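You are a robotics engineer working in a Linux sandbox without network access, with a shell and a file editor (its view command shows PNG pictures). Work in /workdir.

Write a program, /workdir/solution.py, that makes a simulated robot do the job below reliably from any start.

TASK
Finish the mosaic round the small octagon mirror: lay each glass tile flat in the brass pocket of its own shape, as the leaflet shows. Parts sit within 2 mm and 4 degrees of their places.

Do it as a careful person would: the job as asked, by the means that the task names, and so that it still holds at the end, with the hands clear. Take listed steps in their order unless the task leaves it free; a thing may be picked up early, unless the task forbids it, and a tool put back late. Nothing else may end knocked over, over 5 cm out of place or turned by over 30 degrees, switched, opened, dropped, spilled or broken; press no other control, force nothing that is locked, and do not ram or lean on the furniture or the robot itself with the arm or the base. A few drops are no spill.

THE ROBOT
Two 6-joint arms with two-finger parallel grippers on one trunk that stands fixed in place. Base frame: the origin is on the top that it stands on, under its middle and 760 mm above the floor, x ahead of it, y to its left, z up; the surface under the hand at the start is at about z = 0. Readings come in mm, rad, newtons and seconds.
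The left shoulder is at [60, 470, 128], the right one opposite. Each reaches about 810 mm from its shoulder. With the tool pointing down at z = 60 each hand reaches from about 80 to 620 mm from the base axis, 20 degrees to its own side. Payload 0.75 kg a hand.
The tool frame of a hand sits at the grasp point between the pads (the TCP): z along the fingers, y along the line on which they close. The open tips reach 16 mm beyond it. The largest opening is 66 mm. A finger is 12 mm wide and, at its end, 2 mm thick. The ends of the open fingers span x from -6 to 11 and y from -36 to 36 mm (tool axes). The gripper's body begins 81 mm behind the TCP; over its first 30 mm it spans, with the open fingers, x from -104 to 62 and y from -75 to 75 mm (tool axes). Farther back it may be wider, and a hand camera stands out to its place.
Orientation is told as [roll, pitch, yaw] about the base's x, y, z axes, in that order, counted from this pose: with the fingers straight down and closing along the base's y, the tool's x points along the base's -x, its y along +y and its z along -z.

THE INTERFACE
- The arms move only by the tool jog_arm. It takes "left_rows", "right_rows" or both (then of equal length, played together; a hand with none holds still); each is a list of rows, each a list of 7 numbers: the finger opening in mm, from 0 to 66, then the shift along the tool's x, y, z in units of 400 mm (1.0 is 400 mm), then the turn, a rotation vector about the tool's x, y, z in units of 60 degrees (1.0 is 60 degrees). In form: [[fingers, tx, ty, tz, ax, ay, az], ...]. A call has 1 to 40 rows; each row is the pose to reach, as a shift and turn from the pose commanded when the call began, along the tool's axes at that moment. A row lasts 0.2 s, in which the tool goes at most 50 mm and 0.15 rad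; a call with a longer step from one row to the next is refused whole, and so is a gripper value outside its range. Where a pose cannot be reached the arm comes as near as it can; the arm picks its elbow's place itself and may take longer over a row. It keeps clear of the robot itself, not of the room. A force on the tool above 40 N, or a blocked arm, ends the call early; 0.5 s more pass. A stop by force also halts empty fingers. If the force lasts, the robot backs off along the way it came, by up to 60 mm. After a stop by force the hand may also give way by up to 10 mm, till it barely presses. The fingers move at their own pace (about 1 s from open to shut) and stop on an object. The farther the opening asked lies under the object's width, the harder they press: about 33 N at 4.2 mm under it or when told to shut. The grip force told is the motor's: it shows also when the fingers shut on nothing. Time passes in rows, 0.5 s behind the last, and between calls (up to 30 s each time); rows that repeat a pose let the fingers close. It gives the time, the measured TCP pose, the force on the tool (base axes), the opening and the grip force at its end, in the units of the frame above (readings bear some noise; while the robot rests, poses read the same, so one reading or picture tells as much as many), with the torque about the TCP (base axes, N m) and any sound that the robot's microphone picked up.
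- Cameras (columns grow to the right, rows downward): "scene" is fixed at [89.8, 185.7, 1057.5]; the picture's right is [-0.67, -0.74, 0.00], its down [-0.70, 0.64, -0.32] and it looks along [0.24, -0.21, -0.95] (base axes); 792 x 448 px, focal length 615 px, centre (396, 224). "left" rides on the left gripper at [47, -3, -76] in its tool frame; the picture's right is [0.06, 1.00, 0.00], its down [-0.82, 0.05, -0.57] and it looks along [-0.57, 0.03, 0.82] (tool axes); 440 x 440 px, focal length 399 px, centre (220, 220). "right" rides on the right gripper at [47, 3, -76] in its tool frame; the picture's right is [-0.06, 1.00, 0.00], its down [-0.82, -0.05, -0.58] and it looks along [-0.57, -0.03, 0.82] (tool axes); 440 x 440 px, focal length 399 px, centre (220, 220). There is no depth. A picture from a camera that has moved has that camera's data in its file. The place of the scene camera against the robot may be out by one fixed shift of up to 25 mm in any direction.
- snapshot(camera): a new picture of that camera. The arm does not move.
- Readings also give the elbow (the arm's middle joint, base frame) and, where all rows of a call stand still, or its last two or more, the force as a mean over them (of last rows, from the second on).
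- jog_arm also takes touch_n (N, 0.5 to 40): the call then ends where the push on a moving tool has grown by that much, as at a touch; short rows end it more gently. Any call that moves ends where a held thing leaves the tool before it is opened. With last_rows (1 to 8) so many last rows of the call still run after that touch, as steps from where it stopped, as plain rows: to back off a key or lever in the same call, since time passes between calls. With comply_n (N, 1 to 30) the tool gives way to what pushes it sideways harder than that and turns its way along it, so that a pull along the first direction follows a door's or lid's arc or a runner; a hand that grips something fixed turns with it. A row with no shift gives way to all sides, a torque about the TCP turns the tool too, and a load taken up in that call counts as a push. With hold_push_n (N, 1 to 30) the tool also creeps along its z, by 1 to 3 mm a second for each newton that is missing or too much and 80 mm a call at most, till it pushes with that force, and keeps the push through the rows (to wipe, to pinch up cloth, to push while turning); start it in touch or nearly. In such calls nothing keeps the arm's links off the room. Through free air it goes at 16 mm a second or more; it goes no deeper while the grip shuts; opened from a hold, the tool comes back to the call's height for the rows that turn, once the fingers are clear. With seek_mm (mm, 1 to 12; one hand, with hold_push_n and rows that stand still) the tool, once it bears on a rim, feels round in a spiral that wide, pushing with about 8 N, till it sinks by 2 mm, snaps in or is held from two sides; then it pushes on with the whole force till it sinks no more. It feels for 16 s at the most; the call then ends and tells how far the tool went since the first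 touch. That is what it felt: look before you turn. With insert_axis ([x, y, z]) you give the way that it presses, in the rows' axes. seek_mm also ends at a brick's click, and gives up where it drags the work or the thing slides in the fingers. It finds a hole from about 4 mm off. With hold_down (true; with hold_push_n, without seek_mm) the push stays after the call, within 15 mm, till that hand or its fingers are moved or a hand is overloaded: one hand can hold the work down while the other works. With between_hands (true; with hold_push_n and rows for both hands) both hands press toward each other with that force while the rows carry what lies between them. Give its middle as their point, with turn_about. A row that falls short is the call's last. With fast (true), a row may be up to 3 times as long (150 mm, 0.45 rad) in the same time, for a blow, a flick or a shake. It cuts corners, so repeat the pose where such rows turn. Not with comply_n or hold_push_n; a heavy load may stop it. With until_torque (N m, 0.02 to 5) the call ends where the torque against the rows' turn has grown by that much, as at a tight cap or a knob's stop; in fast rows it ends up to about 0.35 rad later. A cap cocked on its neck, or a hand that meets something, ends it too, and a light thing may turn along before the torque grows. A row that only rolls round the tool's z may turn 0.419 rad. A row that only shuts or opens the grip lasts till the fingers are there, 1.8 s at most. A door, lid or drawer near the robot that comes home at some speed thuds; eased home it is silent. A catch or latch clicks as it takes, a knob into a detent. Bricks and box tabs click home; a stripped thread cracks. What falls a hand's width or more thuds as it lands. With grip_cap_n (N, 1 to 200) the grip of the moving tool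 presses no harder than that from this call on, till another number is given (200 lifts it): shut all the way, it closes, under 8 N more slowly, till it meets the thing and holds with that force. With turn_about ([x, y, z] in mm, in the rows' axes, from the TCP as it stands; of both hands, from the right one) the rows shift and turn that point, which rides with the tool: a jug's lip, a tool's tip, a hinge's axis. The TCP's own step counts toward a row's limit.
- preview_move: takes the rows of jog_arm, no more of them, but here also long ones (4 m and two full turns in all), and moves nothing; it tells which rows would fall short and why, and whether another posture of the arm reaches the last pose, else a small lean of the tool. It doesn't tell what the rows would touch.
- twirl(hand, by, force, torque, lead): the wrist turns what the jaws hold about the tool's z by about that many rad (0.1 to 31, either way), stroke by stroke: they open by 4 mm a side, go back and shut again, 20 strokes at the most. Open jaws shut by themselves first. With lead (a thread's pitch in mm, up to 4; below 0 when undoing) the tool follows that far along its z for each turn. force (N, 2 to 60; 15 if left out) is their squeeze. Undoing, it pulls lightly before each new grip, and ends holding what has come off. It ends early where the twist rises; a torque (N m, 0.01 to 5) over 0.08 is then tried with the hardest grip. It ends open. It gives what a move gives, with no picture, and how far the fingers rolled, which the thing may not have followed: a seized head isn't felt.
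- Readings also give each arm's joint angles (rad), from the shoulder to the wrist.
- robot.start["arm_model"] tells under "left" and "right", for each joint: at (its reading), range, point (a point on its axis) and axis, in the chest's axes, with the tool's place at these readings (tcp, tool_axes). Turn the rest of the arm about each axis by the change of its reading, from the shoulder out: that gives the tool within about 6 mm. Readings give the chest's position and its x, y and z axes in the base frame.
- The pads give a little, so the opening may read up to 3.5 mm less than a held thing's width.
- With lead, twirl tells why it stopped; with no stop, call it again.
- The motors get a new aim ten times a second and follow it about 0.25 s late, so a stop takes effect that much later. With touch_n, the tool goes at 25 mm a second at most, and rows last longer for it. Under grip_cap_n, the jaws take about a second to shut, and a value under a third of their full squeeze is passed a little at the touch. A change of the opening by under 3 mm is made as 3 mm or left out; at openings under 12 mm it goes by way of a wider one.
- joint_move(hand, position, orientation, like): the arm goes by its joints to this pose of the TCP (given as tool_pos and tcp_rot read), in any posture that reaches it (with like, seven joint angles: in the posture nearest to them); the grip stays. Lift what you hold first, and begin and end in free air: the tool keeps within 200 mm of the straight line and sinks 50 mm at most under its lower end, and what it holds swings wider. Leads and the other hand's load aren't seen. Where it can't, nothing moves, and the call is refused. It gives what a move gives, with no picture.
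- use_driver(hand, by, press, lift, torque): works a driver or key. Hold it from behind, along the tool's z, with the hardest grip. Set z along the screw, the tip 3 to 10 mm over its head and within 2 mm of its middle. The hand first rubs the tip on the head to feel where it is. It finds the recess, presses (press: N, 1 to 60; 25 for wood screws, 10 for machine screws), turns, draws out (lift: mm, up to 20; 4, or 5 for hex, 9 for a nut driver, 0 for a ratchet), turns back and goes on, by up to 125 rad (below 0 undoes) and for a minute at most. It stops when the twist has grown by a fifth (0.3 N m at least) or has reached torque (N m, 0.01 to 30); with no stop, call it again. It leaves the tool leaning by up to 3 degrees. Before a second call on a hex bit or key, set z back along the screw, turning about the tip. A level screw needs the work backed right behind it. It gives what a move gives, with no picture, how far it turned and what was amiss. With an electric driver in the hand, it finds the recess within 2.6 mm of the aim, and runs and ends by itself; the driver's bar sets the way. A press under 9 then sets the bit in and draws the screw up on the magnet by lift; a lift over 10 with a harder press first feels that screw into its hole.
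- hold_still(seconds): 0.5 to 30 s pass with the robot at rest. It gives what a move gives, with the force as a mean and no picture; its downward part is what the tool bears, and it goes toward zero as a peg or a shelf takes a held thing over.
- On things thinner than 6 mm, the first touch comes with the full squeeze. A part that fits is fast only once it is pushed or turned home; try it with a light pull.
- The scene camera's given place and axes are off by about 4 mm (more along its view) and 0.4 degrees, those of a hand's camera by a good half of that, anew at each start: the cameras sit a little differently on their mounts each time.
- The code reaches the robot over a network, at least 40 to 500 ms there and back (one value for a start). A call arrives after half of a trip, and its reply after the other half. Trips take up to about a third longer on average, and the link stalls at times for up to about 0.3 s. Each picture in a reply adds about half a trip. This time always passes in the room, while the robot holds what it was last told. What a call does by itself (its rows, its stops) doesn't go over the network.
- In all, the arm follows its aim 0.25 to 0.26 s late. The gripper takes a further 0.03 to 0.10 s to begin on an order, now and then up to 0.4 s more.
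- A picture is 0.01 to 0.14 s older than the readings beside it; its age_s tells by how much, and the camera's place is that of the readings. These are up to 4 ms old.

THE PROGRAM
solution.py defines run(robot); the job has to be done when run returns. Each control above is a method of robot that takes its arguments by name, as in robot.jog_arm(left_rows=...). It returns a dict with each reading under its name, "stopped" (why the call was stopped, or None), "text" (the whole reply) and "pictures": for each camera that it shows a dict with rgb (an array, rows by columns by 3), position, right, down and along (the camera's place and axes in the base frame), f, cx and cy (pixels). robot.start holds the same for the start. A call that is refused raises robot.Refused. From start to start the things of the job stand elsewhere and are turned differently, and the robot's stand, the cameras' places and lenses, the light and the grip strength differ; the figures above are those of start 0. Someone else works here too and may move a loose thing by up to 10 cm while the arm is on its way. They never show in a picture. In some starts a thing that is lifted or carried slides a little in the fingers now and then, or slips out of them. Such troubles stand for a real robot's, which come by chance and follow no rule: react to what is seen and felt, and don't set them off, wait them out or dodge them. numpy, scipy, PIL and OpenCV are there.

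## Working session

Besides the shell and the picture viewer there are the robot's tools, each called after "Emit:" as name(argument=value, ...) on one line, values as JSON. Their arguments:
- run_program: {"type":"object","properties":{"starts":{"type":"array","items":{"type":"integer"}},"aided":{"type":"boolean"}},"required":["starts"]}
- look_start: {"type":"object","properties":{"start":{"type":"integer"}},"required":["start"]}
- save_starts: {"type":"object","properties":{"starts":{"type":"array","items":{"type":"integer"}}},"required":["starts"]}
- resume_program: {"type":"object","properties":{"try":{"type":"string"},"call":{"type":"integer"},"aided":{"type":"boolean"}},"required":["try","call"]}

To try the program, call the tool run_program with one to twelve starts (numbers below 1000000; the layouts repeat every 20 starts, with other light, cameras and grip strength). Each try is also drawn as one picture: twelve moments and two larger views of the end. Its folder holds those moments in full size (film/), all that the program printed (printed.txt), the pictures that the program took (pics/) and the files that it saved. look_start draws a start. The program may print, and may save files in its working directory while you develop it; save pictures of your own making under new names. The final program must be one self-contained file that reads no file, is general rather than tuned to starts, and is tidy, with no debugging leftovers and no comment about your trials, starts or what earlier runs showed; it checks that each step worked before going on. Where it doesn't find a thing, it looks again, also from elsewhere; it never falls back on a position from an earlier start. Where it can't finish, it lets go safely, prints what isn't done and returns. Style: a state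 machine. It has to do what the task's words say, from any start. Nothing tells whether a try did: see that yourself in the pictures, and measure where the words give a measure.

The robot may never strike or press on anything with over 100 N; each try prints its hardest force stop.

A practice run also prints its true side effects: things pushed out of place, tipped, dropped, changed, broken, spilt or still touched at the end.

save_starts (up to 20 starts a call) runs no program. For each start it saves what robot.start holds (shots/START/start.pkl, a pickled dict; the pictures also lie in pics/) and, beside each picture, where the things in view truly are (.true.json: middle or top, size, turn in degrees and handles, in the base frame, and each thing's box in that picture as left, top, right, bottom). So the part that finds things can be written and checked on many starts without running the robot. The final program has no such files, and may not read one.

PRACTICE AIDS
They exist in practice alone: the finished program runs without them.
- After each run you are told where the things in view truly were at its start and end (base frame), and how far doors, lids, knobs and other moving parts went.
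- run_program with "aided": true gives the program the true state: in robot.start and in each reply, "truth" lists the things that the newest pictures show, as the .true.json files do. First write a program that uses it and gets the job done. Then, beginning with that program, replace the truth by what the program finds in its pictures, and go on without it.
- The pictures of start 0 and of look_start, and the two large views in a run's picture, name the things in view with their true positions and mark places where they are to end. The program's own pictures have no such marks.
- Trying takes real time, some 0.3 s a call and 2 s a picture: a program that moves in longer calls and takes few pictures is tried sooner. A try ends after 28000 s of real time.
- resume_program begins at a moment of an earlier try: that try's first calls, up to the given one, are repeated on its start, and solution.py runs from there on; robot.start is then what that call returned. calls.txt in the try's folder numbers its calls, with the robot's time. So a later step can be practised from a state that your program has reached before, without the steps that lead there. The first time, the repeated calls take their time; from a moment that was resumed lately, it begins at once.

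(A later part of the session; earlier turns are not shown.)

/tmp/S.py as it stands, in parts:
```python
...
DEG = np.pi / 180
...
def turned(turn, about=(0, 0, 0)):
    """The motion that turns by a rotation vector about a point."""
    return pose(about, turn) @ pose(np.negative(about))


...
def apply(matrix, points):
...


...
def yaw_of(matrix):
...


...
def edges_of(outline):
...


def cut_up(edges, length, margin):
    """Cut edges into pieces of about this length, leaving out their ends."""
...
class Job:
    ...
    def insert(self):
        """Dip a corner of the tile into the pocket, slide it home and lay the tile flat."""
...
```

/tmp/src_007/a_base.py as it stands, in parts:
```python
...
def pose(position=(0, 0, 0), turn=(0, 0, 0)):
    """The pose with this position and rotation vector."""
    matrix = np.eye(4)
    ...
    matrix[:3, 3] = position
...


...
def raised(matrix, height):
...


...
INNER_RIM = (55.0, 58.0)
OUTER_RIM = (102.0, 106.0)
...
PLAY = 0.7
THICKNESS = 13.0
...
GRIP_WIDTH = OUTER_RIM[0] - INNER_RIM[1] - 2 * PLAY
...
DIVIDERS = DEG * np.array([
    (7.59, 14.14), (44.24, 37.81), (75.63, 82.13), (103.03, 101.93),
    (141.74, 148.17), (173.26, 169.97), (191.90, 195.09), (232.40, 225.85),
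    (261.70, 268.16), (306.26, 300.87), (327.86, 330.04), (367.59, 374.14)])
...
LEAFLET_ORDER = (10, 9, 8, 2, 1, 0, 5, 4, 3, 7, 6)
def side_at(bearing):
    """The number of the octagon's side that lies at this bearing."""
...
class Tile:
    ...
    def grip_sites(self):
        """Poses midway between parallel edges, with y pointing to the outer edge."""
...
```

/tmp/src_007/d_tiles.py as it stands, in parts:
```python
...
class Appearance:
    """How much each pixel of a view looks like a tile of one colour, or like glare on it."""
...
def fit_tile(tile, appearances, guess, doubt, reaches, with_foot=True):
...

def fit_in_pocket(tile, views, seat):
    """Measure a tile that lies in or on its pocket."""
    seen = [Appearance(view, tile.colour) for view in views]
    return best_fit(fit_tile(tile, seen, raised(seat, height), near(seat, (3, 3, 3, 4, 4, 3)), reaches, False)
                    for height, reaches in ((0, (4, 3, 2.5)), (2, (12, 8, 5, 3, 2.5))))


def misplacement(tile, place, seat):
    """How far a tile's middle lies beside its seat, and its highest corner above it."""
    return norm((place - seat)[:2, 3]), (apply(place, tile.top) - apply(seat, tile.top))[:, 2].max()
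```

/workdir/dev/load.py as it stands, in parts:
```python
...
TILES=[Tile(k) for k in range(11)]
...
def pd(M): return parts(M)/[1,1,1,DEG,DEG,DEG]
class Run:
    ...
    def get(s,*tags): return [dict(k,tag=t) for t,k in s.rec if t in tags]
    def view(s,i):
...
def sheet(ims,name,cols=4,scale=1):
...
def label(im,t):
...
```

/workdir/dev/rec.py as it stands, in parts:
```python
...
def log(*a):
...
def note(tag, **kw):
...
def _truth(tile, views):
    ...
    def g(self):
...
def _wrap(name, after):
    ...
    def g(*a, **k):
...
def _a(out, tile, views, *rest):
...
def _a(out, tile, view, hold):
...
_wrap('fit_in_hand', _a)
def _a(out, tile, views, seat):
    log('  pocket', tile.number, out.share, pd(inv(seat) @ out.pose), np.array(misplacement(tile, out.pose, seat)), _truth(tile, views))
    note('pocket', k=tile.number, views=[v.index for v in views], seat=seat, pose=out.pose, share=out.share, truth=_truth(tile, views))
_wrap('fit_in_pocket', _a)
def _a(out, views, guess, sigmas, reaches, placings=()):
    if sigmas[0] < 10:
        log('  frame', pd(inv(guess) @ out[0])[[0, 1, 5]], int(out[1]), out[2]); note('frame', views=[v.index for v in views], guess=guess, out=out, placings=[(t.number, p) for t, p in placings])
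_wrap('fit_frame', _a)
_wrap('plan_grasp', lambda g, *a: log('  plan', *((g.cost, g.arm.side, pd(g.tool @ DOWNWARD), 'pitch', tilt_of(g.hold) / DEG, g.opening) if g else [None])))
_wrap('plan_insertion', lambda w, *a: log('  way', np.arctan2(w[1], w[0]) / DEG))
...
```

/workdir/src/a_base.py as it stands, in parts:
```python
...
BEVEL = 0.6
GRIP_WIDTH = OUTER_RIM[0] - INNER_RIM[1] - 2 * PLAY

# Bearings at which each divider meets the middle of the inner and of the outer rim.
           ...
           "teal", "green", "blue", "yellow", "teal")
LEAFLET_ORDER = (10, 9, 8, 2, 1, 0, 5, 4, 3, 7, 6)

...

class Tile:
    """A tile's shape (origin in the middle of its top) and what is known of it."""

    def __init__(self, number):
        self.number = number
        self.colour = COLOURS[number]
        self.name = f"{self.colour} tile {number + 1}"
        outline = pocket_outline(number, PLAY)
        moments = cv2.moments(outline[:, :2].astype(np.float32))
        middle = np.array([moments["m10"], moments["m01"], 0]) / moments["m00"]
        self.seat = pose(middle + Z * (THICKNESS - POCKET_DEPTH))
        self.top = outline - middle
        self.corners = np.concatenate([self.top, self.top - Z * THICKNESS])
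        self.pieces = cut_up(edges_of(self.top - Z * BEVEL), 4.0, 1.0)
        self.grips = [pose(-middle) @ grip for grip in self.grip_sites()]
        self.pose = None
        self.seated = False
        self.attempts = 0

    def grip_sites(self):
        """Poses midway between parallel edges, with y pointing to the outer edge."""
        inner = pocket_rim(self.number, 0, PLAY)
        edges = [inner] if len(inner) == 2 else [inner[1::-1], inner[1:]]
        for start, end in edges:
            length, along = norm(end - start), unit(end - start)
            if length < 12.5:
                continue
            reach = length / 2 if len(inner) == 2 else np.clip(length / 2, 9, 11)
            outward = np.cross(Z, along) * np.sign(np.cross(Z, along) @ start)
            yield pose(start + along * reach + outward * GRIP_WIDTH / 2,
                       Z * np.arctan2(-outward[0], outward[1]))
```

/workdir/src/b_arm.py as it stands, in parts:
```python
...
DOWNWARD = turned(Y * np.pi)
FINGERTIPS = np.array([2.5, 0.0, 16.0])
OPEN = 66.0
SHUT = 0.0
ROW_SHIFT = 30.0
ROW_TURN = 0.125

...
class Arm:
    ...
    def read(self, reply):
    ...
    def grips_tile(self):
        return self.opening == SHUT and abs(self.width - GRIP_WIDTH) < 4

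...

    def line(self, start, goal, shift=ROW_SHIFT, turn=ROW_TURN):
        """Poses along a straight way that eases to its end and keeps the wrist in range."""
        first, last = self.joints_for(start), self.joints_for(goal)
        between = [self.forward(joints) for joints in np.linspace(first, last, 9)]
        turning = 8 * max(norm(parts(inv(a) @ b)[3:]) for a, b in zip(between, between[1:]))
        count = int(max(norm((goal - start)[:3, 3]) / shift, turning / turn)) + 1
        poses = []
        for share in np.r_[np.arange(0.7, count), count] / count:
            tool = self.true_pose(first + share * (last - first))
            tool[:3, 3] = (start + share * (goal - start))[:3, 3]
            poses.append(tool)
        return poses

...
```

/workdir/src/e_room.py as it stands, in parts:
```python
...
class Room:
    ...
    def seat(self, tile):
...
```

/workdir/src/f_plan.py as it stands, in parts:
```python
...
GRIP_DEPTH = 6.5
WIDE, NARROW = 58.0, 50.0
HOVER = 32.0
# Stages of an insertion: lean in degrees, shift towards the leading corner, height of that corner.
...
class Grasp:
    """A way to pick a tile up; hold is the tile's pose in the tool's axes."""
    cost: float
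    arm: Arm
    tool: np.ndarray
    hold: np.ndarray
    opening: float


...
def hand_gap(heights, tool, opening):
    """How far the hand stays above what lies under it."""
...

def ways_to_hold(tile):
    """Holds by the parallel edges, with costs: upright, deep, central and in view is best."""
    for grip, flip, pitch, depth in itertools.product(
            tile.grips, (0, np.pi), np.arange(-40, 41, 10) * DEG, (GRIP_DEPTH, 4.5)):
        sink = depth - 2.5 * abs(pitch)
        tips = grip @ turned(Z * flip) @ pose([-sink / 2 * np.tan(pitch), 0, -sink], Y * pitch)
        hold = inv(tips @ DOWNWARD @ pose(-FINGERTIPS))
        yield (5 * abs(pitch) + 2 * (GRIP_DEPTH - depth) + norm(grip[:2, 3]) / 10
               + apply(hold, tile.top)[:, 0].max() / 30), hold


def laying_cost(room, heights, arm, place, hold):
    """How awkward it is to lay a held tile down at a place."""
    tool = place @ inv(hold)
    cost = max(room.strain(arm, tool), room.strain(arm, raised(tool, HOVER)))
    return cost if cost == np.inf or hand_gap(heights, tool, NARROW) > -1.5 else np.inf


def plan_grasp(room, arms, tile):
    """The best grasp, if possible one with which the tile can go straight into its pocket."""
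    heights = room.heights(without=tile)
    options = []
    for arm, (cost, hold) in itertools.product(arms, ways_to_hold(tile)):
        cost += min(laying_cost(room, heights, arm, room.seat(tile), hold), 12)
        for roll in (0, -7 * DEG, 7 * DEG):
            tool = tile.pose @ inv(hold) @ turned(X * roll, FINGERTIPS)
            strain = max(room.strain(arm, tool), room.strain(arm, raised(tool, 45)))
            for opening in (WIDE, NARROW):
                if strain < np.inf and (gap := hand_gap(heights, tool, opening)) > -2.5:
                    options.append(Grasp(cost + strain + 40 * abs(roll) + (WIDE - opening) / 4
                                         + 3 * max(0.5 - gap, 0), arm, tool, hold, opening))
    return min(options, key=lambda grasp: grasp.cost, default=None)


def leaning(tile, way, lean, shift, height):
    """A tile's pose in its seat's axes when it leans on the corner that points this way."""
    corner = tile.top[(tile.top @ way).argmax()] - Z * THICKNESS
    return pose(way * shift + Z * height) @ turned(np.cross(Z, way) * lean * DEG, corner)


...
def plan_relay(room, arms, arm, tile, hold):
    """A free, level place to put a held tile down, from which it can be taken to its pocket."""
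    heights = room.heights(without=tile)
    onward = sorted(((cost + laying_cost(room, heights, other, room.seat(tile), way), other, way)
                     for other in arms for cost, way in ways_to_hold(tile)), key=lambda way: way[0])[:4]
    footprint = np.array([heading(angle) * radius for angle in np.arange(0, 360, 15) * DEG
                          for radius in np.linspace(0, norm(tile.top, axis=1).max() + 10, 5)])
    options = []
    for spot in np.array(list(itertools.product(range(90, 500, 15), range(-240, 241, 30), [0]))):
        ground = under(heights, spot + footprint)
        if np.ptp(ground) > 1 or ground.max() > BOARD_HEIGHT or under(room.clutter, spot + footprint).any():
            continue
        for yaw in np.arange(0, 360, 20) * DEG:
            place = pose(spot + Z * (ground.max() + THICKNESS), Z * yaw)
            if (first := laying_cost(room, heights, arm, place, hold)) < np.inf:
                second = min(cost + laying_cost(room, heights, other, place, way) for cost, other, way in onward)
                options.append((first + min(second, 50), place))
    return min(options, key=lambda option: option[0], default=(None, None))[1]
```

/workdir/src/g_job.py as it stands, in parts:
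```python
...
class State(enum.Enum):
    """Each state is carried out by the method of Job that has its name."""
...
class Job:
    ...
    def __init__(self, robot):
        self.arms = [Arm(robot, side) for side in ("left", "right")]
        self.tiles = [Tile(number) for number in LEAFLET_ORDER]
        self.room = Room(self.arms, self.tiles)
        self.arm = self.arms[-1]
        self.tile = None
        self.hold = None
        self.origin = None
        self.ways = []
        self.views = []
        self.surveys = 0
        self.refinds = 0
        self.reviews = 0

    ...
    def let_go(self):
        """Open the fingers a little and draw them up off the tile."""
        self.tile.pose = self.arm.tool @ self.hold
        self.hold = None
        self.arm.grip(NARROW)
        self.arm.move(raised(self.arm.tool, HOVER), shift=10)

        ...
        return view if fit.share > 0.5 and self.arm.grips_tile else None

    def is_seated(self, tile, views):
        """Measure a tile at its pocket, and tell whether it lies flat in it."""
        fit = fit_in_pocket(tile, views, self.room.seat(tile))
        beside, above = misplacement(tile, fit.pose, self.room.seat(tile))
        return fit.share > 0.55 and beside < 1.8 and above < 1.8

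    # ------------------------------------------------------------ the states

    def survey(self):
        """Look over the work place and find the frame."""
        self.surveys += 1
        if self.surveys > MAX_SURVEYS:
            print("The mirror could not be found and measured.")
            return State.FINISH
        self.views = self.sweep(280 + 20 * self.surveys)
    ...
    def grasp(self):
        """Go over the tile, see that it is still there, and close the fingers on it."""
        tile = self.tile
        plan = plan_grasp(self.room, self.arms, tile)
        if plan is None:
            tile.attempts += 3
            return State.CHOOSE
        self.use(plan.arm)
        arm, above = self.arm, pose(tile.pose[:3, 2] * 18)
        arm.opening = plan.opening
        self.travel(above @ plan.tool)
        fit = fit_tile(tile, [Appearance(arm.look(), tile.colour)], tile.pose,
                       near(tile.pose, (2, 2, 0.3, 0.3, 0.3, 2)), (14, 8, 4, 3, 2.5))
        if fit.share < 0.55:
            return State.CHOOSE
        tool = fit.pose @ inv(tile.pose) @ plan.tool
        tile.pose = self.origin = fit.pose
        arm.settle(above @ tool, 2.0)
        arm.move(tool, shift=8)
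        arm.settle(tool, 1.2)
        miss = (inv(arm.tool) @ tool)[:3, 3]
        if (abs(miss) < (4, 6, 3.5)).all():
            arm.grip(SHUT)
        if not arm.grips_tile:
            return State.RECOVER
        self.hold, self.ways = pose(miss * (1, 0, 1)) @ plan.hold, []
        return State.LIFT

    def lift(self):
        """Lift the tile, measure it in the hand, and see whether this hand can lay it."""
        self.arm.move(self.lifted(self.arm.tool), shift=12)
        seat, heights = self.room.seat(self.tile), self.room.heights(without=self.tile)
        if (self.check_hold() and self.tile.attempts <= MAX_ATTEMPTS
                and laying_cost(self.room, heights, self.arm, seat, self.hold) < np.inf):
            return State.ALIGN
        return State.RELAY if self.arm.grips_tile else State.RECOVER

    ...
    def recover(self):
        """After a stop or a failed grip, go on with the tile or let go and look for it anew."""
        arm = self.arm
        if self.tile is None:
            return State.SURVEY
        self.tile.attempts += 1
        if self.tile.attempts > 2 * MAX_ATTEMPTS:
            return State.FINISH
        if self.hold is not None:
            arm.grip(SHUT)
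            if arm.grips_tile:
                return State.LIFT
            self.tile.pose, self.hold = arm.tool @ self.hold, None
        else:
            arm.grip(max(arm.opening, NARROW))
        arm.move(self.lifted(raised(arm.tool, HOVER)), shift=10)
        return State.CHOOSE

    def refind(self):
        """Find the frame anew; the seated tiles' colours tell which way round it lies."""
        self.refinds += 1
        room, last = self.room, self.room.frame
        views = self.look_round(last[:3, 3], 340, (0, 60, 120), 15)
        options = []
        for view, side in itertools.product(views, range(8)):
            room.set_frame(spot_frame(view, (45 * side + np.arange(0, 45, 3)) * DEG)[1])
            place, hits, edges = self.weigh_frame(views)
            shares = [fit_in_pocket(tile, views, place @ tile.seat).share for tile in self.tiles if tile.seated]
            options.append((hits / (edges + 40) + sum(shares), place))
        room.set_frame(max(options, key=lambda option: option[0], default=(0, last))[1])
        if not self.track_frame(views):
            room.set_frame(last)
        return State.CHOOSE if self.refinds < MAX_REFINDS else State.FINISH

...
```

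Emit:
run_program(starts=[41,59,43], aided=true)

```text
start 41: the program ran to its end; ended at 1016 s after 603 calls; force stops 0; side effects: none; picture: runs/009_start41/film.png
truly, at the start (base frame, mm): small octagon mirror middle [338.0, 0.0, 18.0], turned -90.0 degrees; blue glass tile middle [420.0, -223.0, 16.0], turned 23.0 degrees; yellow glass tile middle [367.0, 294.0, 16.0], turned 75.0 degrees; teal glass tile middle [331.0, -378.0, 16.0], turned 162.0 degrees; purple glass tile middle [487.0, 207.0, 16.0], turned -175.0 degrees; blue glass tile middle [317.0, 201.0, 16.0], turned 120.0 degrees; yellow glass tile middle [525.0, -266.0, 14.0], turned -165.0 degrees; purple glass tile middle [422.0, 188.0, 16.0], turned 3.0 degrees; teal glass tile middle [484.0, -102.0, 16.0], turned -150.0 degrees; green glass tile middle [169.0, 198.0, 13.0], turned -161.0 degrees; mosaic work board middle [350.0, 0.0, 5.0], turned -90.0 degrees; leaflet middle [630.0, 0.0, 133.0], turned -90.0 degrees
truly, at the end (base frame, mm): small octagon mirror middle [338.0, 0.0, 18.0], turned -90.0 degrees; blue glass tile middle [353.0, -75.0, 30.0], turned -90.0 degrees; yellow glass tile middle [393.0, -61.0, 30.0], turned -90.0 degrees; teal glass tile middle [407.0, -15.0, 30.0], turned -90.0 degrees; purple glass tile middle [403.0, 37.0, 30.0], turned -90.0 degrees; white glass tile middle [378.0, 72.0, 30.0], turned -90.0 degrees; green glass tile middle [327.0, 80.0, 30.0], turned -90.0 degrees; blue glass tile middle [279.0, 70.0, 30.0], turned -90.0 degrees; yellow glass tile middle [255.0, 32.0, 30.0], turned -92.0 degrees; purple glass tile middle [250.0, -3.0, 30.0], turned -90.0 degrees; teal glass tile middle [260.0, -43.0, 30.0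], turned -90.0 degrees; green glass tile middle [293.0, -74.0, 30.0], turned -90.0 degrees; laptop middle [422.0, -704.0, 8.0], turned -78.0 degrees; laptop lid middle [568.0, -673.0, 120.0], turned to 110.1 degrees (shut 0.0, open 125.0); mosaic work board middle [350.0, 0.0, 5.0], turned -90.0 degrees; rust skirt middle [434.0, 770.0, 9.0], its own corners (two of the hem, then the upper outer ends) [[221.0, 1014.0, 5.0], [221.0, 527.0, 1.0], [659.0, 595.0, 5.0], [660.0, 944.0, 6.0]], the middle of its top edge [659.0, 780.0, 3.0], 100% lying open
truly, parts that move: laptop lid turns from 0 (shut) to 125 (open) degrees: 110.1 at the start, 110.1 to 110.1 on the way, 110.1 at the end; iron heat dial turns from 0 (shut) to 270 (open) degrees: 0 at the start, 0 to 0 on the way, 0 at the end; lint roller's sticky roll turns from 0 (shut) to 360 (open) degrees: 0 at the start, 0 to 0 on the way, 0 at the end
Not laid: blue tile 9.
cpu 66

start 59: the program ran to its end; ended at 981 s after 571 calls; force stops 0; side effects: none; picture: runs/009_start59/film.png
truly, at the start (base frame, mm): small octagon mirror middle [338.0, 0.0, 18.0], turned -90.0 degrees; blue glass tile middle [436.0, -220.0, 16.0], turned -151.0 degrees; yellow glass tile middle [337.0, 402.0, 16.0], turned 169.0 degrees; teal glass tile middle [312.0, -404.0, 16.0], turned 20.0 degrees; purple glass tile middle [479.0, 373.0, 16.0], turned -84.0 degrees; green glass tile middle [369.0, 310.0, 16.0], turned 14.0 degrees; blue glass tile middle [346.0, 230.0, 16.0], turned -122.0 degrees; yellow glass tile middle [526.0, -264.0, 14.0], turned 135.0 degrees; purple glass tile middle [466.0, 171.0, 16.0], turned -157.0 degrees; teal glass tile middle [484.0, -102.0, 16.0], turned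 -150.0 degrees; green glass tile middle [178.0, 237.0, 15.0], turned 168.0 degrees; mosaic work board middle [350.0, 0.0, 5.0], turned -90.0 degrees; leaflet middle [630.0, 0.0, 133.0], turned -90.0 degrees
truly, at the end (base frame, mm): small octagon mirror middle [338.0, 0.0, 18.0], turned -90.0 degrees; blue glass tile middle [353.0, -75.0, 30.0], turned -90.0 degrees; yellow glass tile middle [392.0, -60.0, 30.0], turned -91.0 degrees; teal glass tile middle [407.0, -15.0, 30.0], turned -90.0 degrees; purple glass tile middle [402.0, 37.0, 30.0], turned -90.0 degrees; white glass tile middle [378.0, 72.0, 30.0], turned -91.0 degrees; green glass tile middle [327.0, 81.0, 30.0], turned -90.0 degrees; blue glass tile middle [278.0, 70.0, 30.0], turned -90.0 degrees; yellow glass tile middle [256.0, 32.0, 32.0], turned -92.0 degrees; purple glass tile middle [250.0, -4.0, 30.0], turned -90.0 degrees; teal glass tile middle [260.0, -43.0, 30.0], turned -90.0 degrees; green glass tile middle [292.0, -74.0, 30.0], turned -90.0 degrees; laptop middle [422.0, -704.0, 8.0], turned -78.0 degrees; laptop lid middle [568.0, -673.0, 120.0], turned to 110.1 degrees (shut 0.0, open 125.0); mosaic work board middle [350.0, 0.0, 5.0], turned -90.0 degrees; rust skirt middle [434.0, 770.0, 9.0], its own corners (two of the hem, then the upper outer ends) [[221.0, 1014.0, 5.0], [221.0, 527.0, 1.0], [659.0, 595.0, 5.0], [660.0, 944.0, 6.0]], the middle of its top edge [659.0, 780.0, 3.0], 100% lying open
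truly, parts that move: laptop lid turns from 0 (shut) to 125 (open) degrees: 110.1 at the start, 110.1 to 110.1 on the way, 110.1 at the end
Stopped in RELAY: stopped in row 23 (left hand): the held thing left the tool; the commanded pose is now the measured one
Stopped in LIFT: stopped in row 7 (right hand): the held thing left the tool; the commanded pose is now the measured one
Not laid: yellow tile 5.
cpu 59

start 43: the program ran to its end; ended at 714 s after 446 calls; force stops 0; side effects: none; picture: runs/009_start43/film.png
truly, at the start (base frame, mm): small octagon mirror middle [338.0, 0.0, 18.0], turned -90.0 degrees; blue glass tile middle [451.0, -215.0, 16.0], turned 89.0 degrees; yellow glass tile middle [477.0, 399.0, 16.0], turned 12.0 degrees; teal glass tile middle [219.0, -335.0, 16.0], turned -157.0 degrees; purple glass tile middle [434.0, 193.0, 16.0], turned 13.0 degrees; white glass tile middle [155.0, -128.0, 11.0], turned 17.0 degrees; green glass tile middle [382.0, 385.0, 16.0], turned 137.0 degrees; blue glass tile middle [309.0, 290.0, 16.0], turned -89.0 degrees; yellow glass tile middle [432.0, -294.0, 16.0], turned 174.0 degrees; purple glass tile middle [486.0, 301.0, 16.0], turned -16.0 degrees; teal glass tile middle [484.0, -102.0, 16.0], turned -150.0 degrees; green glass tile middle [215.0, 339.0, 16.0], turned -141.0 degrees; mosaic work board middle [350.0, 0.0, 5.0], turned -90.0 degrees; leaflet middle [630.0, 0.0, 133.0], turned -90.0 degrees
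truly, at the end (base frame, mm): small octagon mirror middle [338.0, 0.0, 18.0], turned -90.0 degrees; blue glass tile middle [352.0, -75.0, 30.0], turned -90.0 degrees; yellow glass tile middle [393.0, -60.0, 30.0], turned -91.0 degrees; teal glass tile middle [407.0, -15.0, 30.0], turned -90.0 degrees; purple glass tile middle [403.0, 37.0, 30.0], turned -90.0 degrees; white glass tile middle [378.0, 72.0, 30.0], turned -90.0 degrees; green glass tile middle [327.0, 80.0, 30.0], turned -90.0 degrees; blue glass tile middle [278.0, 69.0, 30.0], turned -90.0 degrees; yellow glass tile middle [255.0, 31.0, 30.0], turned -90.0 degrees; purple glass tile middle [250.0, -4.0, 30.0], turned -90.0 degrees; teal glass tile middle [261.0, -43.0, 30.0], turned -90.0 degrees; green glass tile middle [292.0, -74.0, 30.0], turned -90.0 degrees; laptop middle [422.0, -704.0, 8.0], turned -78.0 degrees; laptop lid middle [568.0, -673.0, 120.0], turned to 110.1 degrees (shut 0.0, open 125.0); mosaic work board middle [350.0, 0.0, 5.0], turned -90.0 degrees; rust skirt middle [434.0, 770.0, 9.0], its own corners (two of the hem, then the upper outer ends) [[221.0, 1014.0, 5.0], [221.0, 527.0, 1.0], [659.0, 595.0, 5.0], [660.0, 944.0, 6.0]], the middle of its top edge [659.0, 780.0, 3.0], 100% lying open
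truly, parts that move: laptop lid turns from 0 (shut) to 125 (open) degrees: 110.1 at the start, 110.1 to 110.1 on the way, 110.1 at the end
Stopped in LIFT: stopped in row 6 (left hand): the held thing left the tool; the commanded pose is now the measured one
All tiles lie in their pockets.
cpu 55
```

```bash
cd /workdir && python dev/sum.py 009; cat > dev/tile.py <<'EOF'
import sys
run,k=sys.argv[1:3]; on=False
for l in open('/workdir/runs/'+run+'/log.txt'):
    w=l.split()
    if not l.startswith(' '): on=w[1]==k
    if on and w[0]!='CHOOSE': print(' '*l.startswith(' ')+' '.join(w).replace('[ ','[').replace(' ]',']').replace(', ',','))
EOF
python dev/tile.py 009_start41 8 | head -60
```

```text
009_start41 Y 10:lgi. 9:lgRlgii. 8:lgi. 2:lgi. 1:lgRlgi. 0:lgii. 5:lgi. 4:lg!lgiii.lgiii. 3:lgi. 7:lgi. 6:lgi.V 5:lgi.V 9:lll.V
009_start43 Y 10:lgi. 9:lgRlgi. 8:lgi. 2:lgi. 1:lgi. 0:lgii. 5:lgi. 4:lgii. 3:lg!lgi. 7:lgi. 6:lgi.V
009_start59 Y 10:lgi. 9:lgR!lgi. 8:lgi. 2:lgi. 1:lgRlgi. 0:lgii. 5:lgi.lgll. 4:lg!lg!lg!lg!lgiii. 3:lgi. 7:lgii. 6:lgi.V
LOCATE 8 right t 292.7 w 66.0 v 64
 find 8 0.96 [424.7 -224.8 21.6 -1.2 -0.1 113.5] ([420.0,-223.0,16.0],23.0,0)
GRASP 8 right t 299.2 w 66.0 v 66
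 plan 1.52 right [426.9 -229.7 31.2 -1.2 -0.1 113.5] pitch 0.0 58.0
 miss [0.2 -1. 0.3] [1.5,0.2,3.2]
 there 0.92 [0.2 -0.1 -0.4 0.1 -0.1 0.1]
 miss [-0.1 -0.7 0.3] [-8.3,-5.0,-0.2]
 miss [0.2 -0. 0.9] [1.0,1.4,3.8]
LIFT 8 right t 308.0 w 41.6 v 67
 hand 0.83 [0.7 -0.3 0.9 0.1 0.3 0.3] w 41.6 F [-0.1,0.6,-6.3] off [73.2 -142. 30.7 -1.5 -0.1 113.]
ALIGN 8 right t 309.9 w 41.6 v 68
 way 135.0
 miss [0.1 -0.1 -0.2] [-5.6,-9.6,-1.4]
 hand 0.8 [0.3 0. 0.3 -0.1 -1.3 -0.5] w 41.6 F [-5.6,-9.6,-1.4] off [-0.9 0.4 37.1 -7.7 -9. 0.8]
 frame [-0.5 -0. 0.] 22 25
 miss [-0.2 -0.4 0.] [-0.1,-0.3,3.1]
 hand 0.73 [0.3 0.1 -0.4 -0.3 0.2 0.1] w 41.6 F [-0.1,-0.3,3.1] off [-0.9 0.1 22. -7.6 -7.6 -0.4]
INSERT 8 right t 316.6 w 41.6 v 70
 miss [0.1 0.3 -1.5] [0.9,2.6,2.8]
 miss [-0.1 0.5 0.7] [7.2,10.3,-1.9]
 hand 0.75 [-0.1 0.2 0.6 -0.2 -1.5 0.3] w 41.6 F [7.2,10.3,-1.9] off [-0.4 0.8 -0. 0.2 -1.6 -0.2]
INSPECT 8 right t 327.1 w 49.8 v 71
 frame [-0.2 0. -0.] 367 474
 pocket 8 0.89 [-0.2 0.7 0. -0.2 0.1 0.1] [0.7 0.2] ([353.0,-75.0,30.0],-90.0,0)
```

```bash
cd /workdir && python dev/tile.py 009_start59 4 | grep -v "^LOCATE\|frame" | cut -c1-150 | head -90
```

```text
 find 4 0.95 [529.9 -259.8 19.9 -20.4 10.1 -132.6] ([527.0,-264.0,14.0],135.0,17)
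GRASP 4 right t 639.0 w 65.8 v 133
 plan 7.96 right [535.6 -280.7 27.6 -13. 15. -88.1] pitch 0.0 58.0
 miss [0.6 -2.4 0.3] [-18.3,-5.8,-2.5]
 there 0.91 [-0. 0.4 0.1 0.1 -0.2 -0.2]
 miss [-1.2 -0. 0.2] [-17.3,-6.9,-0.2]
 miss [-0.1 -0.6 3.1] [19.8,7.4,-1.7]
 miss [1.4 0.7 -0.9] [-13.6,-4.6,-0.1]
 miss [-0.5 0.4 1.6] [18.8,6.9,-2.5]
 miss [-1. 0.1 -0.9] [-14.6,-4.4,0.5]
RECOVER 4 right t 657.2 w 0.0 v 134
 find 4 0.89 [537.9 -243.2 19.4 -11.8 10.4 -107.2] ([537.0,-248.0,12.0],161.0,13)
GRASP 4 right t 667.1 w 65.5 v 136
 plan 6.28 right [524.4 -236.6 33.3 -3.9 -6.3 -17.2] pitch 20.0 58.0
 miss [1.3 -0.6 -1.3] [-1.3,-1.1,1.3]
 there 0.75 [0.2 0.2 -0.2 0.1 0.1 0.4]
 miss [1.1 -2.3 -1.] [10.0,6.6,-2.6]
 miss [-0.1 -0.3 -0.1] [-6.3,-3.3,-3.8]
 miss [-0.4 -1.1 -1.4] [1.9,1.3,4.0]
 miss [-0.5 -0.9 -1.4] [-4.7,-3.2,-2.7]
 miss [-0.4 3.5 2.] [-6.6,-4.5,-1.6]
 miss [-1.9 0.1 -0.3] [13.7,7.6,-2.4]
RECOVER 4 right t 680.7 w 0.0 v 137
 find 4 0.91 [554.1 -238.4 13.3 -0.7 3.1 -129.7] ([553.0,-243.0,7.0],140.0,0)
GRASP 4 right t 689.8 w 66.0 v 139
 plan 18.11 right [558.6 -256.5 22.7 11.1 -8. 94.8] pitch 10.0 58.0
 miss [-0.8 -0.7 -1.6] [-13.2,-3.7,-1.1]
 there 0.81 [-0.1 -0.4 -0.3 0.5 0.2 -0.2]
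 miss [-0.6 -2. 0.3] [16.2,5.4,-2.0]
 miss [-0.5 -1.6 -2.1] [-13.0,-4.6,0.3]
 miss [-0.7 0.6 -1.1] [-9.3,-4.0,-0.2]
 miss [0.2 2. 0.3] [1.8,0.3,3.4]
 miss [-0.7 -0.3 1.4] [16.1,4.4,-1.9]
 miss [-0.2 1.7 0.9] [-11.4,-4.6,0.9]
 miss [-0.3 -0.1 -0.7] [-12.7,-4.3,0.6]
RECOVER 4 right t 705.4 w 0.0 v 140
 find 4 0.95 [560.9 -223.6 13.4 -0.7 2.1 -99.5] ([561.0,-229.0,7.0],170.0,0)
GRASP 4 right t 714.6 w 66.0 v 142
 plan 7.36 right [541.8 -219. 24. -1.6 -28.2 -9.5] pitch 30.0 58.0
 miss [1.1 0.4 0.7] [11.1,6.4,-1.3]
 there 0.74 [0.5 -0.2 -0.2 0.6 -0.2 -0.7]
 miss [-0.1 4.8 1.3] [-1.2,0.1,4.3]
 miss [0.6 2.2 1.5] [8.3,5.5,-4.0]
 miss [-0.2 -0.6 -0.5] [9.6,8.1,-2.2]
 miss [-0.4 3.2 1.5] [-0.2,1.6,6.6]
 miss [-1.1 2.3 -0.3] [3.3,3.9,0.7]
 miss [-0.1 0.3 -0.5] [2.7,2.8,1.7]
LIFT 4 right t 728.7 w 41.9 v 143
 odd 731.0 {'stopped': 'stopped in row 7 (right hand): the held thing left the tool; the commanded pose is now the measured one','stopped in row 7 (ri
RECOVER 4 right t 731.0 w 0.0 v 143
 find 4 0.81 [548.5 -229.1 13.4 -0.7 3.2 -108.7] ([549.0,-234.0,7.0],161.0,0)
GRASP 4 right t 741.2 w 66.0 v 145
 plan 7.44 right [528.1 -220.7 23. -24.7 2.5 159.4] pitch 20.0 58.0
 miss [2.2 -2.6 0.3] [12.2,8.5,-1.0]
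 there 0.82 [0.3 -0.3 -0.1 0.1 -0. -0.3]
 miss [1.2 -2.8 -1.1] [-2.9,-1.8,1.9]
 miss [0.5 -0.9 -0.9] [7.6,5.2,-3.2]
 miss [0.4 -0. 1.7] [1.0,0.3,3.3]
 miss [1. -0.3 0.6] [-6.0,-4.3,1.2]
LIFT 4 right t 754.7 w 41.6 v 146
 hand 0.75 [2.4 -0.1 0.6 0.2 2.1 -0.5] w 41.6 F [2.4,0.5,-6.7] off [300. -258.7 33.1 0.7 1.2 -108.7]
ALIGN 4 right t 756.8 w 41.6 v 147
 way -165.0
 miss [1.6 3.2 4.] [-3.8,-9.3,-1.5]
 hand 0.88 [0. 0. 0.1 -0.4 1. -0.2] w 41.6 F [-3.8,-9.3,-1.5] off [0.6 2.1 39.6 4.1 -11.3 0.3]
 miss [1.4 0.4 1.8] [0.5,1.2,3.9]
 hand 0.91 [-0. -0. 0.1 -0.4 -0.1 -0.] w 41.6 F [0.5,1.2,3.9] off [0.6 -0.3 20.8 2.8 -11.2 -0.3]
INSERT 4 right t 768.8 w 41.6 v 149
 miss [4.2 -1.1 5.9] [-3.1,-6.9,8.1]
 miss [4.8 0.9 6.4] [-4.6,-9.1,3.9]
 hand 0.85 [0. -0.1 -0.2 -0.2 -0.3 0.] w 41.6 F [-4.6,-9.1,3.9] off [4.3 -0.1 5.8 0.4 -0.3 -0.6]
ALIGN 4 right t 774.7 w 41.6 v 150
 way 120.0
 miss [-0.2 1.1 2.5] [-4.3,-10.4,-1.7]
 hand 0.9 [0. 0. 0.3 -0. 0.7 -0.1] w 41.6 F [-4.3,-10.4,-1.7] off [-0.9 0.4 38. -8.8 -5.3 0.3]
 miss [1. 0.5 0.5] [-0.6,-2.8,2.4]
 hand 0.85 [0.1 -0. 0. 0.1 0.7 0.2] w 41.6 F [-0.6,-2.8,2.4] off [0.4 -0.1 20.2 -8.9 -5.4 0.2]
INSERT 4 right t 780.4 w 41.6 v 152
 miss [3.6 -1.5 0.5] [-0.2,-1.8,2.0]
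 miss [3.5 1. 6.3] [4.5,9.9,1.5]
 hand 0.91 [-0.3 0.1 0.3 -0.4 -1.4 -0.3] w 41.6 F [4.5,9.9,1.5] off [2.9 0.6 4.9 -1. -0.7 -0.1]
ALIGN 4 right t 786.6 w 41.6 v 153
 way 25.0
 miss [4.1 -0.7 2.4] [-6.1,-10.6,-2.2]
 hand 0.9 [0. -0.1 -0.4 0.3 -2.2 -0.] w 41.6 F [-6.1,-10.6,-2.2] off [4.1 -1.3 38. -6.9 10.4 0.]
 miss [0.8 0.3 1.] [6.9,13.4,-1.9]
 hand 0.94 [-0. -0.1 -0.1 -0. -0.9 0.] w 41.6 F [6.9,13.4,-1.9] off [0.4 -0.4 21.1 -5.7 10.1 0.2]
INSERT 4 right t 792.5 w 41.6 v 155
 miss [0.6 0.5 0.7] [1.2,1.0,2.9]
 miss [2.1 2.6 6.4] [6.6,10.5,1.6]
```

```bash
cd /workdir && cat > /tmp/t2.py <<'EOF'
import sys; sys.path.insert(0,'dev')
from load import *
r=Run('009_start59')
sheet([label(r.view(i).rgb,i) for i in (133,136,139,142,146,149,150,153)],'a',4,0.9)
t=TILES[4]; print(t.top[:,:2]); print([pd(g) for g in t.grips])
EOF
python /tmp/t2.py
```

```text
[[-11.33  22.54]
 [-22.84  11.03]
 [-22.84 -10.94]
 [ 19.76 -21.45]
 [ 19.76  -6.62]
 [ 30.     3.62]]
[array([11.06, 14.81,  0.  ,  0.  ,  0.  , 45.  ]), array([ -1.54, -15.62,   0.  ,   0.  ,   0.  ,  90.  ])]
```

View /workdir/v/a.png

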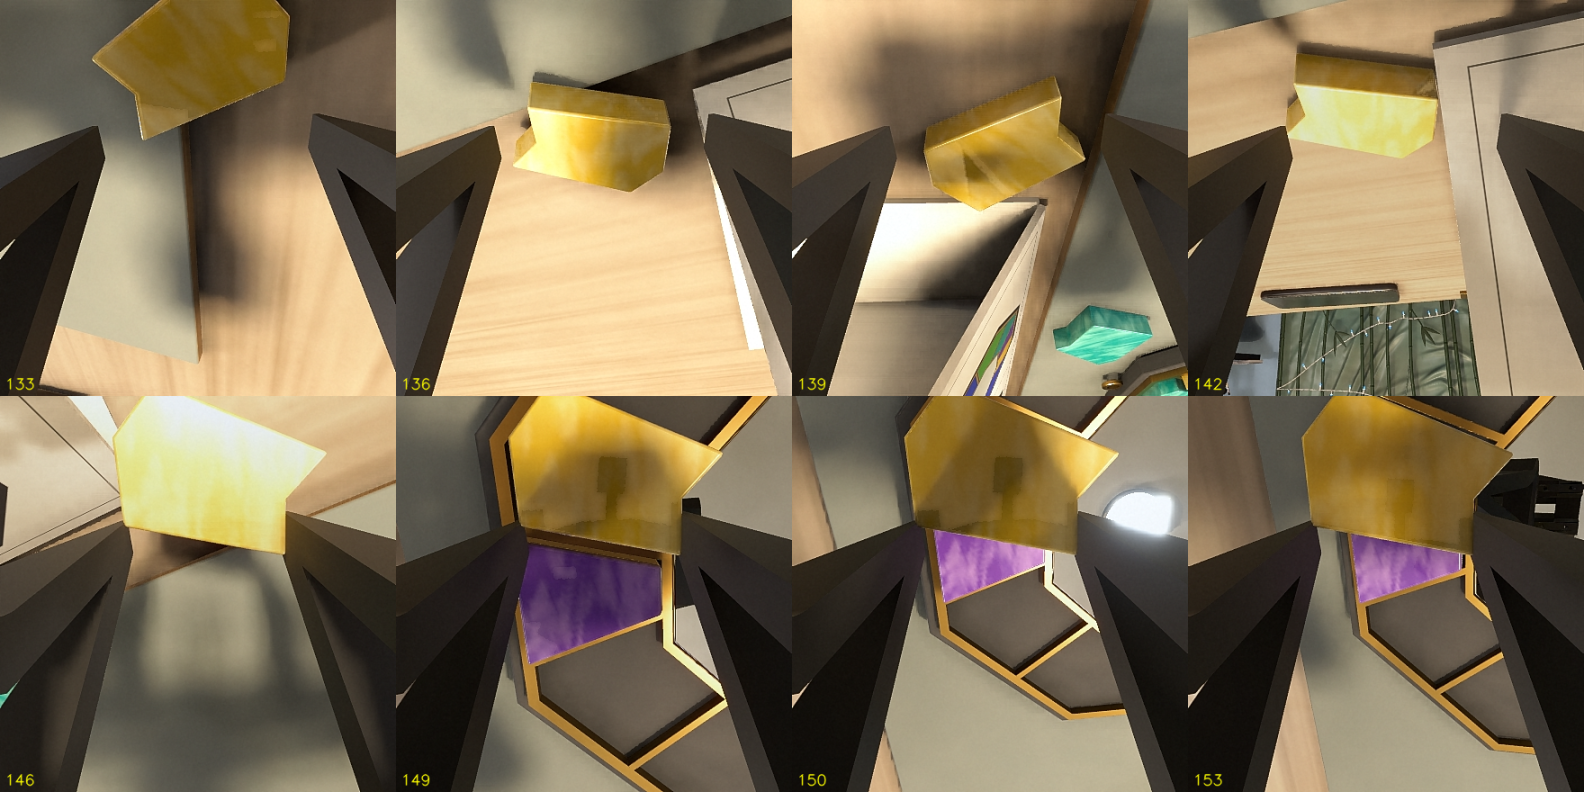

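```bash
cd /workdir && cat > /tmp/t3.py <<'EOF'
import sys; sys.path.insert(0,'dev')
from load import *
def pinch(points):
    x,y,_=points[abs(points[:,0])<5.5].T
    if not len(x): return (np.nan,np.nan,0)
    near,far=x[y>y.max()-0.05],x[y<y.min()+0.05]
    ok=np.ptp(near)>4 and far.max()>near.min()+0.5 and far.min()<near.max()-0.5
    return (y.min(),y.max(),np.ptp(far)) if ok else (np.nan,np.nan,0)
for t in TILES:
    rim=cut_up(edges_of(t.top),0.25,0)[:,0]
    out=[]
    for a,b in edges_of(t.top):
        ang=np.arctan2(*(a-b)[1::-1]); axes=turned(Z*ang); p=apply(inv(axes),rim)
        ss=np.arange(-35,35.1,0.5); res=np.array([pinch(p-X*s) for s in ss]); w=np.round(res[:,1]-res[:,0],1)
        for u in np.unique(w[~np.isnan(w)]):
            s=ss[w==u]
            if np.ptp(s)>=2: out.append('%d°:w%.0f[%.0f..%.0f]%s'%(round(ang/DEG),u,s.min(),s.max(),'v' if res[w==u,2].max()<2 else ''))
    print(t.number,out,' old',['%d°:%.0f'%(round(yaw_of(g)/DEG),g[:3,3]@g[:3,0]) for g in t.grips])
EOF
python /tmp/t3.py | head -20
```

```text
0 ['-90°:w57[-6..2]v', '-45°:w43[-14..-9]', '-45°:w52[2..11]v', '30°:w39[13..20]v', '135°:w43[9..18]', '-159°:w38[-20..-10]v']  old ['-90°:21', '-45°:-14']
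1 ['-45°:w43[4..26]', '-45°:w48[-12..-2]v', '0°:w43[-26..-22]', '0°:w59[-5..2]v', '90°:w62[-14..-4]v', '180°:w43[22..26]', '135°:w43[-23..-4]', '-150°:w63[2..12]v']  old ['-45°:9']
2 ['0°:w43[-14..15]', '101°:w31[12..22]v', '180°:w43[-15..11]']  old ['0°:2']
3 ['45°:w43[-26..2]', '45°:w49[9..18]v', '155°:w67[-12..-2]v', '-135°:w43[-2..23]', '-79°:w70[0..10]v']  old ['45°:-3']
4 ['45°:w53[-6..4]v', '90°:w53[-1..8]v', '166°:w35[12..20]v', '-90°:w43[12..16]', '-25°:w35[-20..-12]v']  old ['45°:18', '90°:-16']
5 ['90°:w43[-11..14]', '-161°:w38[6..16]v', '-90°:w43[-10..8]', '-14°:w39[-17..-8]v']  old ['90°:1']
6 ['135°:w43[-22..-2]', '135°:w49[6..14]v', '-142°:w51[11..20]v', '-45°:w43[2..26]', '19°:w49[-14..-5]v']  old ['135°:-8']
7 ['135°:w43[13..27]', '135°:w53[-7..2]v', '180°:w43[-28..-14]', '180°:w53[-3..6]v', '-84°:w60[-12..-2]v', '0°:w43[14..24]', '-45°:w43[-24..-13]', '38°:w60[2..12]v']  old ['135°:16', '180°:-18']
8 ['-180°:w43[2..24]', '-180°:w51[-16..-7]v', '-65°:w53[6..14]v', '0°:w43[-28..-2]', '96°:w54[-19..-10]v']  old ['-180°:8']
9 ['-135°:w43[-14..13]', '-27°:w45[6..14]v', '45°:w43[-10..11]', '115°:w45[-14..-4]v']  old ['-135°:-1']
10 ['-90°:w43[-25..4]', '-90°:w48[11..20]v', '21°:w65[-8..2]v', '90°:w43[-4..22]', '153°:w69[-5..4]v']  old ['-90°:-1']
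```

```bash
cd /workdir && cat > dev/ed.py <<'EOF'
def sub(path, old, new):
    path={'a':'src/a_base.py','b':'src/b_arm.py','c':'src/c_view.py','d':'src/d_tiles.py','e':'src/e_room.py','f':'src/f_plan.py','g':'src/g_job.py'}.get(path,path)
    s=open('/workdir/'+path).read()
    if isinstance(old,tuple):
        i=s.index(old[0]); j=s.index(old[1],i) if old[1] else len(s); s=s[:i]+new+s[j:]
    else:
        assert s.count(old)>=1,(path,old); s=s.replace(old,new)
    open('/workdir/'+path,'w').write(s)
EOF
python - <<'EOF'
import sys; sys.path.insert(0,'dev')
from ed import sub
sub('a','GRIP_WIDTH = OUTER_RIM[0] - INNER_RIM[1] - 2 * PLAY\n','PAD_WIDTH = 11.0\n')
sub('a','class Tile:','''def pinch(rim):
    """Where pads at x = 0 that close along y stop on an outline; None if they would turn it."""
    x, y, _ = rim[abs(rim[:, 0]) < PAD_WIDTH / 2].T
    if len(x) == 0:
        return None
    flat, opposite = x[y > y.max() - 0.05], x[y < y.min() + 0.05]
    facing = min(opposite.max() - flat.min(), flat.max() - opposite.min()) > 0.5
    return (round(y.min(), 2), round(y.max(), 2)) if facing else None


@dataclass
class Grip:
    """A site midway between the pads, the width there, and how far the pads may miss it."""
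    site: np.ndarray
    width: float
    leeway: float


class Tile:''')
sub('a','[pose(-middle) @ grip for grip in self.grip_sites()]','list(self.firm_grips())')
sub('a',('    def grip_sites(self):',None),'''    def firm_grips(self):
        """Grips with one pad flat on an outer edge, each as central as its leeway allows."""
        rim = cut_up(edges_of(self.top), 0.25, 0)[:, 0]
        for side in sorted({side_at(bearing) for bearing in DIVIDERS[self.number:self.number + 2, 1]}):
            axes = turned(Z * (45 * side - 90) * DEG)
            pinches = {x: pinch(apply(inv(axes), rim) - X * x) for x in np.arange(-35, 35, 0.5)}
            for stops, group in itertools.groupby(pinches, pinches.get):
                places = list(group)
                leeway = min(np.ptp(places) / 2, 6)
                if stops and leeway >= 2:
                    x = np.clip(0, places[0] + leeway, places[-1] - leeway)
                    yield Grip(axes @ pose([x, np.mean(stops), 0]), np.ptp(stops), leeway)


''')
sub('b','abs(self.width - GRIP_WIDTH) < 4','self.width > 2 * THICKNESS')
sub('b','''    def line(self''','''    def release(self):
        """Open the fingers just enough to free what is between them."""
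        self.grip(min(self.width + RELEASE, OPEN))

    def line(self''')
sub('b','SHUT = 0.0\n','SHUT = 0.0\nRELEASE = 8.0\n')
sub('f','WIDE, NARROW = 58.0, 50.0\n','SLACK = 16.0\n')
sub('f','    opening: float\n','    width: float\n    opening: float\n')
sub('f',('def ways_to_hold','def leaning'),'''def ways_to_hold(tile):
    """Costs, holds and widths: upright, deep, central, forgiving and in view is best."""
    for grip, flip, pitch, depth in itertools.product(
            tile.grips, (0, np.pi), np.arange(-40, 41, 10) * DEG, (GRIP_DEPTH, 4.5)):
        sink = depth - 2.5 * abs(pitch)
        tips = grip.site @ turned(Z * flip) @ pose([-sink / 2 * np.tan(pitch), 0, -sink], Y * pitch)
        hold = inv(tips @ DOWNWARD @ pose(-FINGERTIPS))
        cost = (5 * abs(pitch) + 2 * (GRIP_DEPTH - depth) + norm(grip.site[:2, 3]) / 10
                + 18 / grip.leeway + apply(hold, tile.top)[:, 0].max() / 30)
        if grip.width + RELEASE < OPEN:
            yield cost, hold, grip.width


def laying_cost(room, heights, arm, place, hold, width):
    """How awkward it is to lay a held tile down at a place."""
    tool = place @ inv(hold)
    cost = max(room.strain(arm, tool), room.strain(arm, raised(tool, HOVER)))
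    if cost == np.inf or hand_gap(heights, tool, width + RELEASE) < -1.5:
        return np.inf
    return cost + 8 * (hand_gap(heights, tool, width) < -1.5)


def plan_grasp(room, arms, tile):
    """The best grasp, if possible one with which the tile can go straight into its pocket."""
    heights = room.heights(without=tile)
    options = []
    for arm, (cost, hold, width) in itertools.product(arms, ways_to_hold(tile)):
        cost += min(laying_cost(room, heights, arm, room.seat(tile), hold, width), 12)
        for roll in (0, -7 * DEG, 7 * DEG):
            tool = tile.pose @ inv(hold) @ turned(X * roll, FINGERTIPS)
            strain = max(room.strain(arm, tool), room.strain(arm, raised(tool, 45)))
            for opening in (min(width + SLACK, OPEN), width + RELEASE):
                if strain < np.inf and (gap := hand_gap(heights, tool, opening)) > -2.5:
                    options.append(Grasp(cost + strain + 40 * abs(roll) - (opening - width) / 4
                                         + 3 * max(0.5 - gap, 0), arm, tool, hold, width, opening))
    return min(options, key=lambda grasp: grasp.cost, default=None)


''')
sub('f',('    onward = sorted(','    footprint'),'''    onward = sorted(((cost + laying_cost(room, heights, other, room.seat(tile), *way), other, way)
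                     for other in arms for cost, *way in ways_to_hold(tile)), key=lambda way: way[0])[:4]
''')
sub('f','laying_cost(room, heights, arm, place, hold))','laying_cost(room, heights, arm, place, hold, arm.width))')
sub('f','other, place, way) for','other, place, *way) for')
sub('a','LEAFLET_ORDER = (10, 9, 8, 2, 1, 0, 5, 4, 3, 7, 6)','LEAFLET_STEPS = ((8, 9, 10), (0, 1, 2), (3, 4, 5), (7, 6))')
sub('g','for number in LEAFLET_ORDER','for step in LEAFLET_STEPS for number in step')
sub('g','self.arm.grip(NARROW)','self.arm.release()')
sub('g','arm.grip(max(arm.opening, NARROW))','arm.release()')
sub('g','''        if not arm.grips_tile:
            return State.RECOVER
        self.hold''','''        if not arm.grips_tile or abs(arm.width - plan.width) > 4:
            return State.RECOVER
        self.hold''')
sub('g','self.arm, seat, self.hold) <','self.arm, seat, self.hold, self.arm.width) <')
sub('d',('def fit_in_pocket','def misplacement'),'''def flatness(tile, views, seat):
    """How well the views bear out that a tile lies flat in its pocket, from 0 to 1.

    It counts against this if a raised or tilted tile would explain them much better.
    """
    seen = [Appearance(view, tile.colour) for view in views]
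    flat = fit_tile(tile, seen, seat, near(seat, (0.5, 0.5, 0.03, 0.03, 0.03, 1)), (5, 3, 2.5), False)
    free = fit_tile(tile, seen, raised(seat, 2), near(seat, (3, 3, 3, 4, 4, 3)), (12, 8, 5, 3, 2.5), False)
    return flat.share - max(free.share - flat.share - 0.15, 0)


''')
sub('g',('    def is_seated(','    # ------------------------------------------------------------ the states'),'''    def is_seated(self, tile, views):
        return flatness(tile, views, self.room.seat(tile)) > 0.55

''')
sub('g','fit_in_pocket(tile, views, place @ tile.seat).share','flatness(tile, views, place @ tile.seat)')
sub('dev/rec.py',("def _a(out, tile, views, seat):","def _a(out, views, guess"),'''def _a(out, tile, views, seat):
    if sys._getframe(2).f_code.co_name != 'is_seated': return
    log('  pocket', tile.number, out, _truth(tile, views))
    note('pocket', k=tile.number, views=[v.index for v in views], seat=seat, share=out, truth=_truth(tile, views))
_wrap('flatness', _a)
''')
sub('dev/rec.py',"/ DEG, g.opening)","/ DEG, 'w', g.width, g.opening)")
EOF
cat > /tmp/t1.py <<'EOF'
import sys; sys.path.insert(0,'dev')
from load import *
for t in TILES: print(t.number,['%d°: s%.1f w%.1f l%.1f'%(round(yaw_of(g.site)/DEG),g.site[:3,3]@g.site[:3,0],g.width,g.leeway) for g in t.grips])
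EOF
python /tmp/t1.py; ./mk.sh dev/rec.py; python -m pyflakes solution.py 2>&1 | head -5
python - <<'EOF'
import cv2
im=cv2.imread('/workdir/shots/3/pics/000_scene.png')
cv2.imwrite('/workdir/v/a.png',cv2.resize(im[0:250,110:430],None,fx=3,fy=3,interpolation=cv2.INTER_CUBIC))
EOF
```

```text
0 ['-90°: s-2.5 w57.2 l4.5', '-45°: s-13.2 w42.6 l4.2', '-45°: s6.2 w52.2 l4.8']
1 ['-45°: s-7.2 w48.0 l4.8', '-45°: s10.0 w42.6 l6.0', '0°: s-26.0 w42.6 l3.5', '0°: s-0.5 w59.1 l4.5']
2 ['0°: s0.0 w42.6 l6.0']
3 ['45°: s-4.0 w42.6 l6.0', '45°: s13.7 w48.7 l4.8']
4 ['45°: s-1.2 w53.1 l4.8', '90°: s3.8 w52.8 l4.8']
5 ['90°: s0.0 w42.6 l6.0']
6 ['135°: s-8.0 w42.6 l6.0', '135°: s10.0 w49.2 l4.5']
7 ['135°: s-2.5 w52.6 l4.5', '135°: s19.0 w42.6 l6.0', '180°: s-20.5 w42.6 l6.0', '180°: s1.8 w53.2 l4.8']
8 ['180°: s-11.8 w51.4 l4.8', '180°: s8.5 w42.6 l6.0']
9 ['-135°: s0.0 w42.6 l6.0']
10 ['-90°: s-1.5 w42.6 l6.0', '-90°: s15.8 w48.5 l4.8']
python3.13: No module named pyflakes
```

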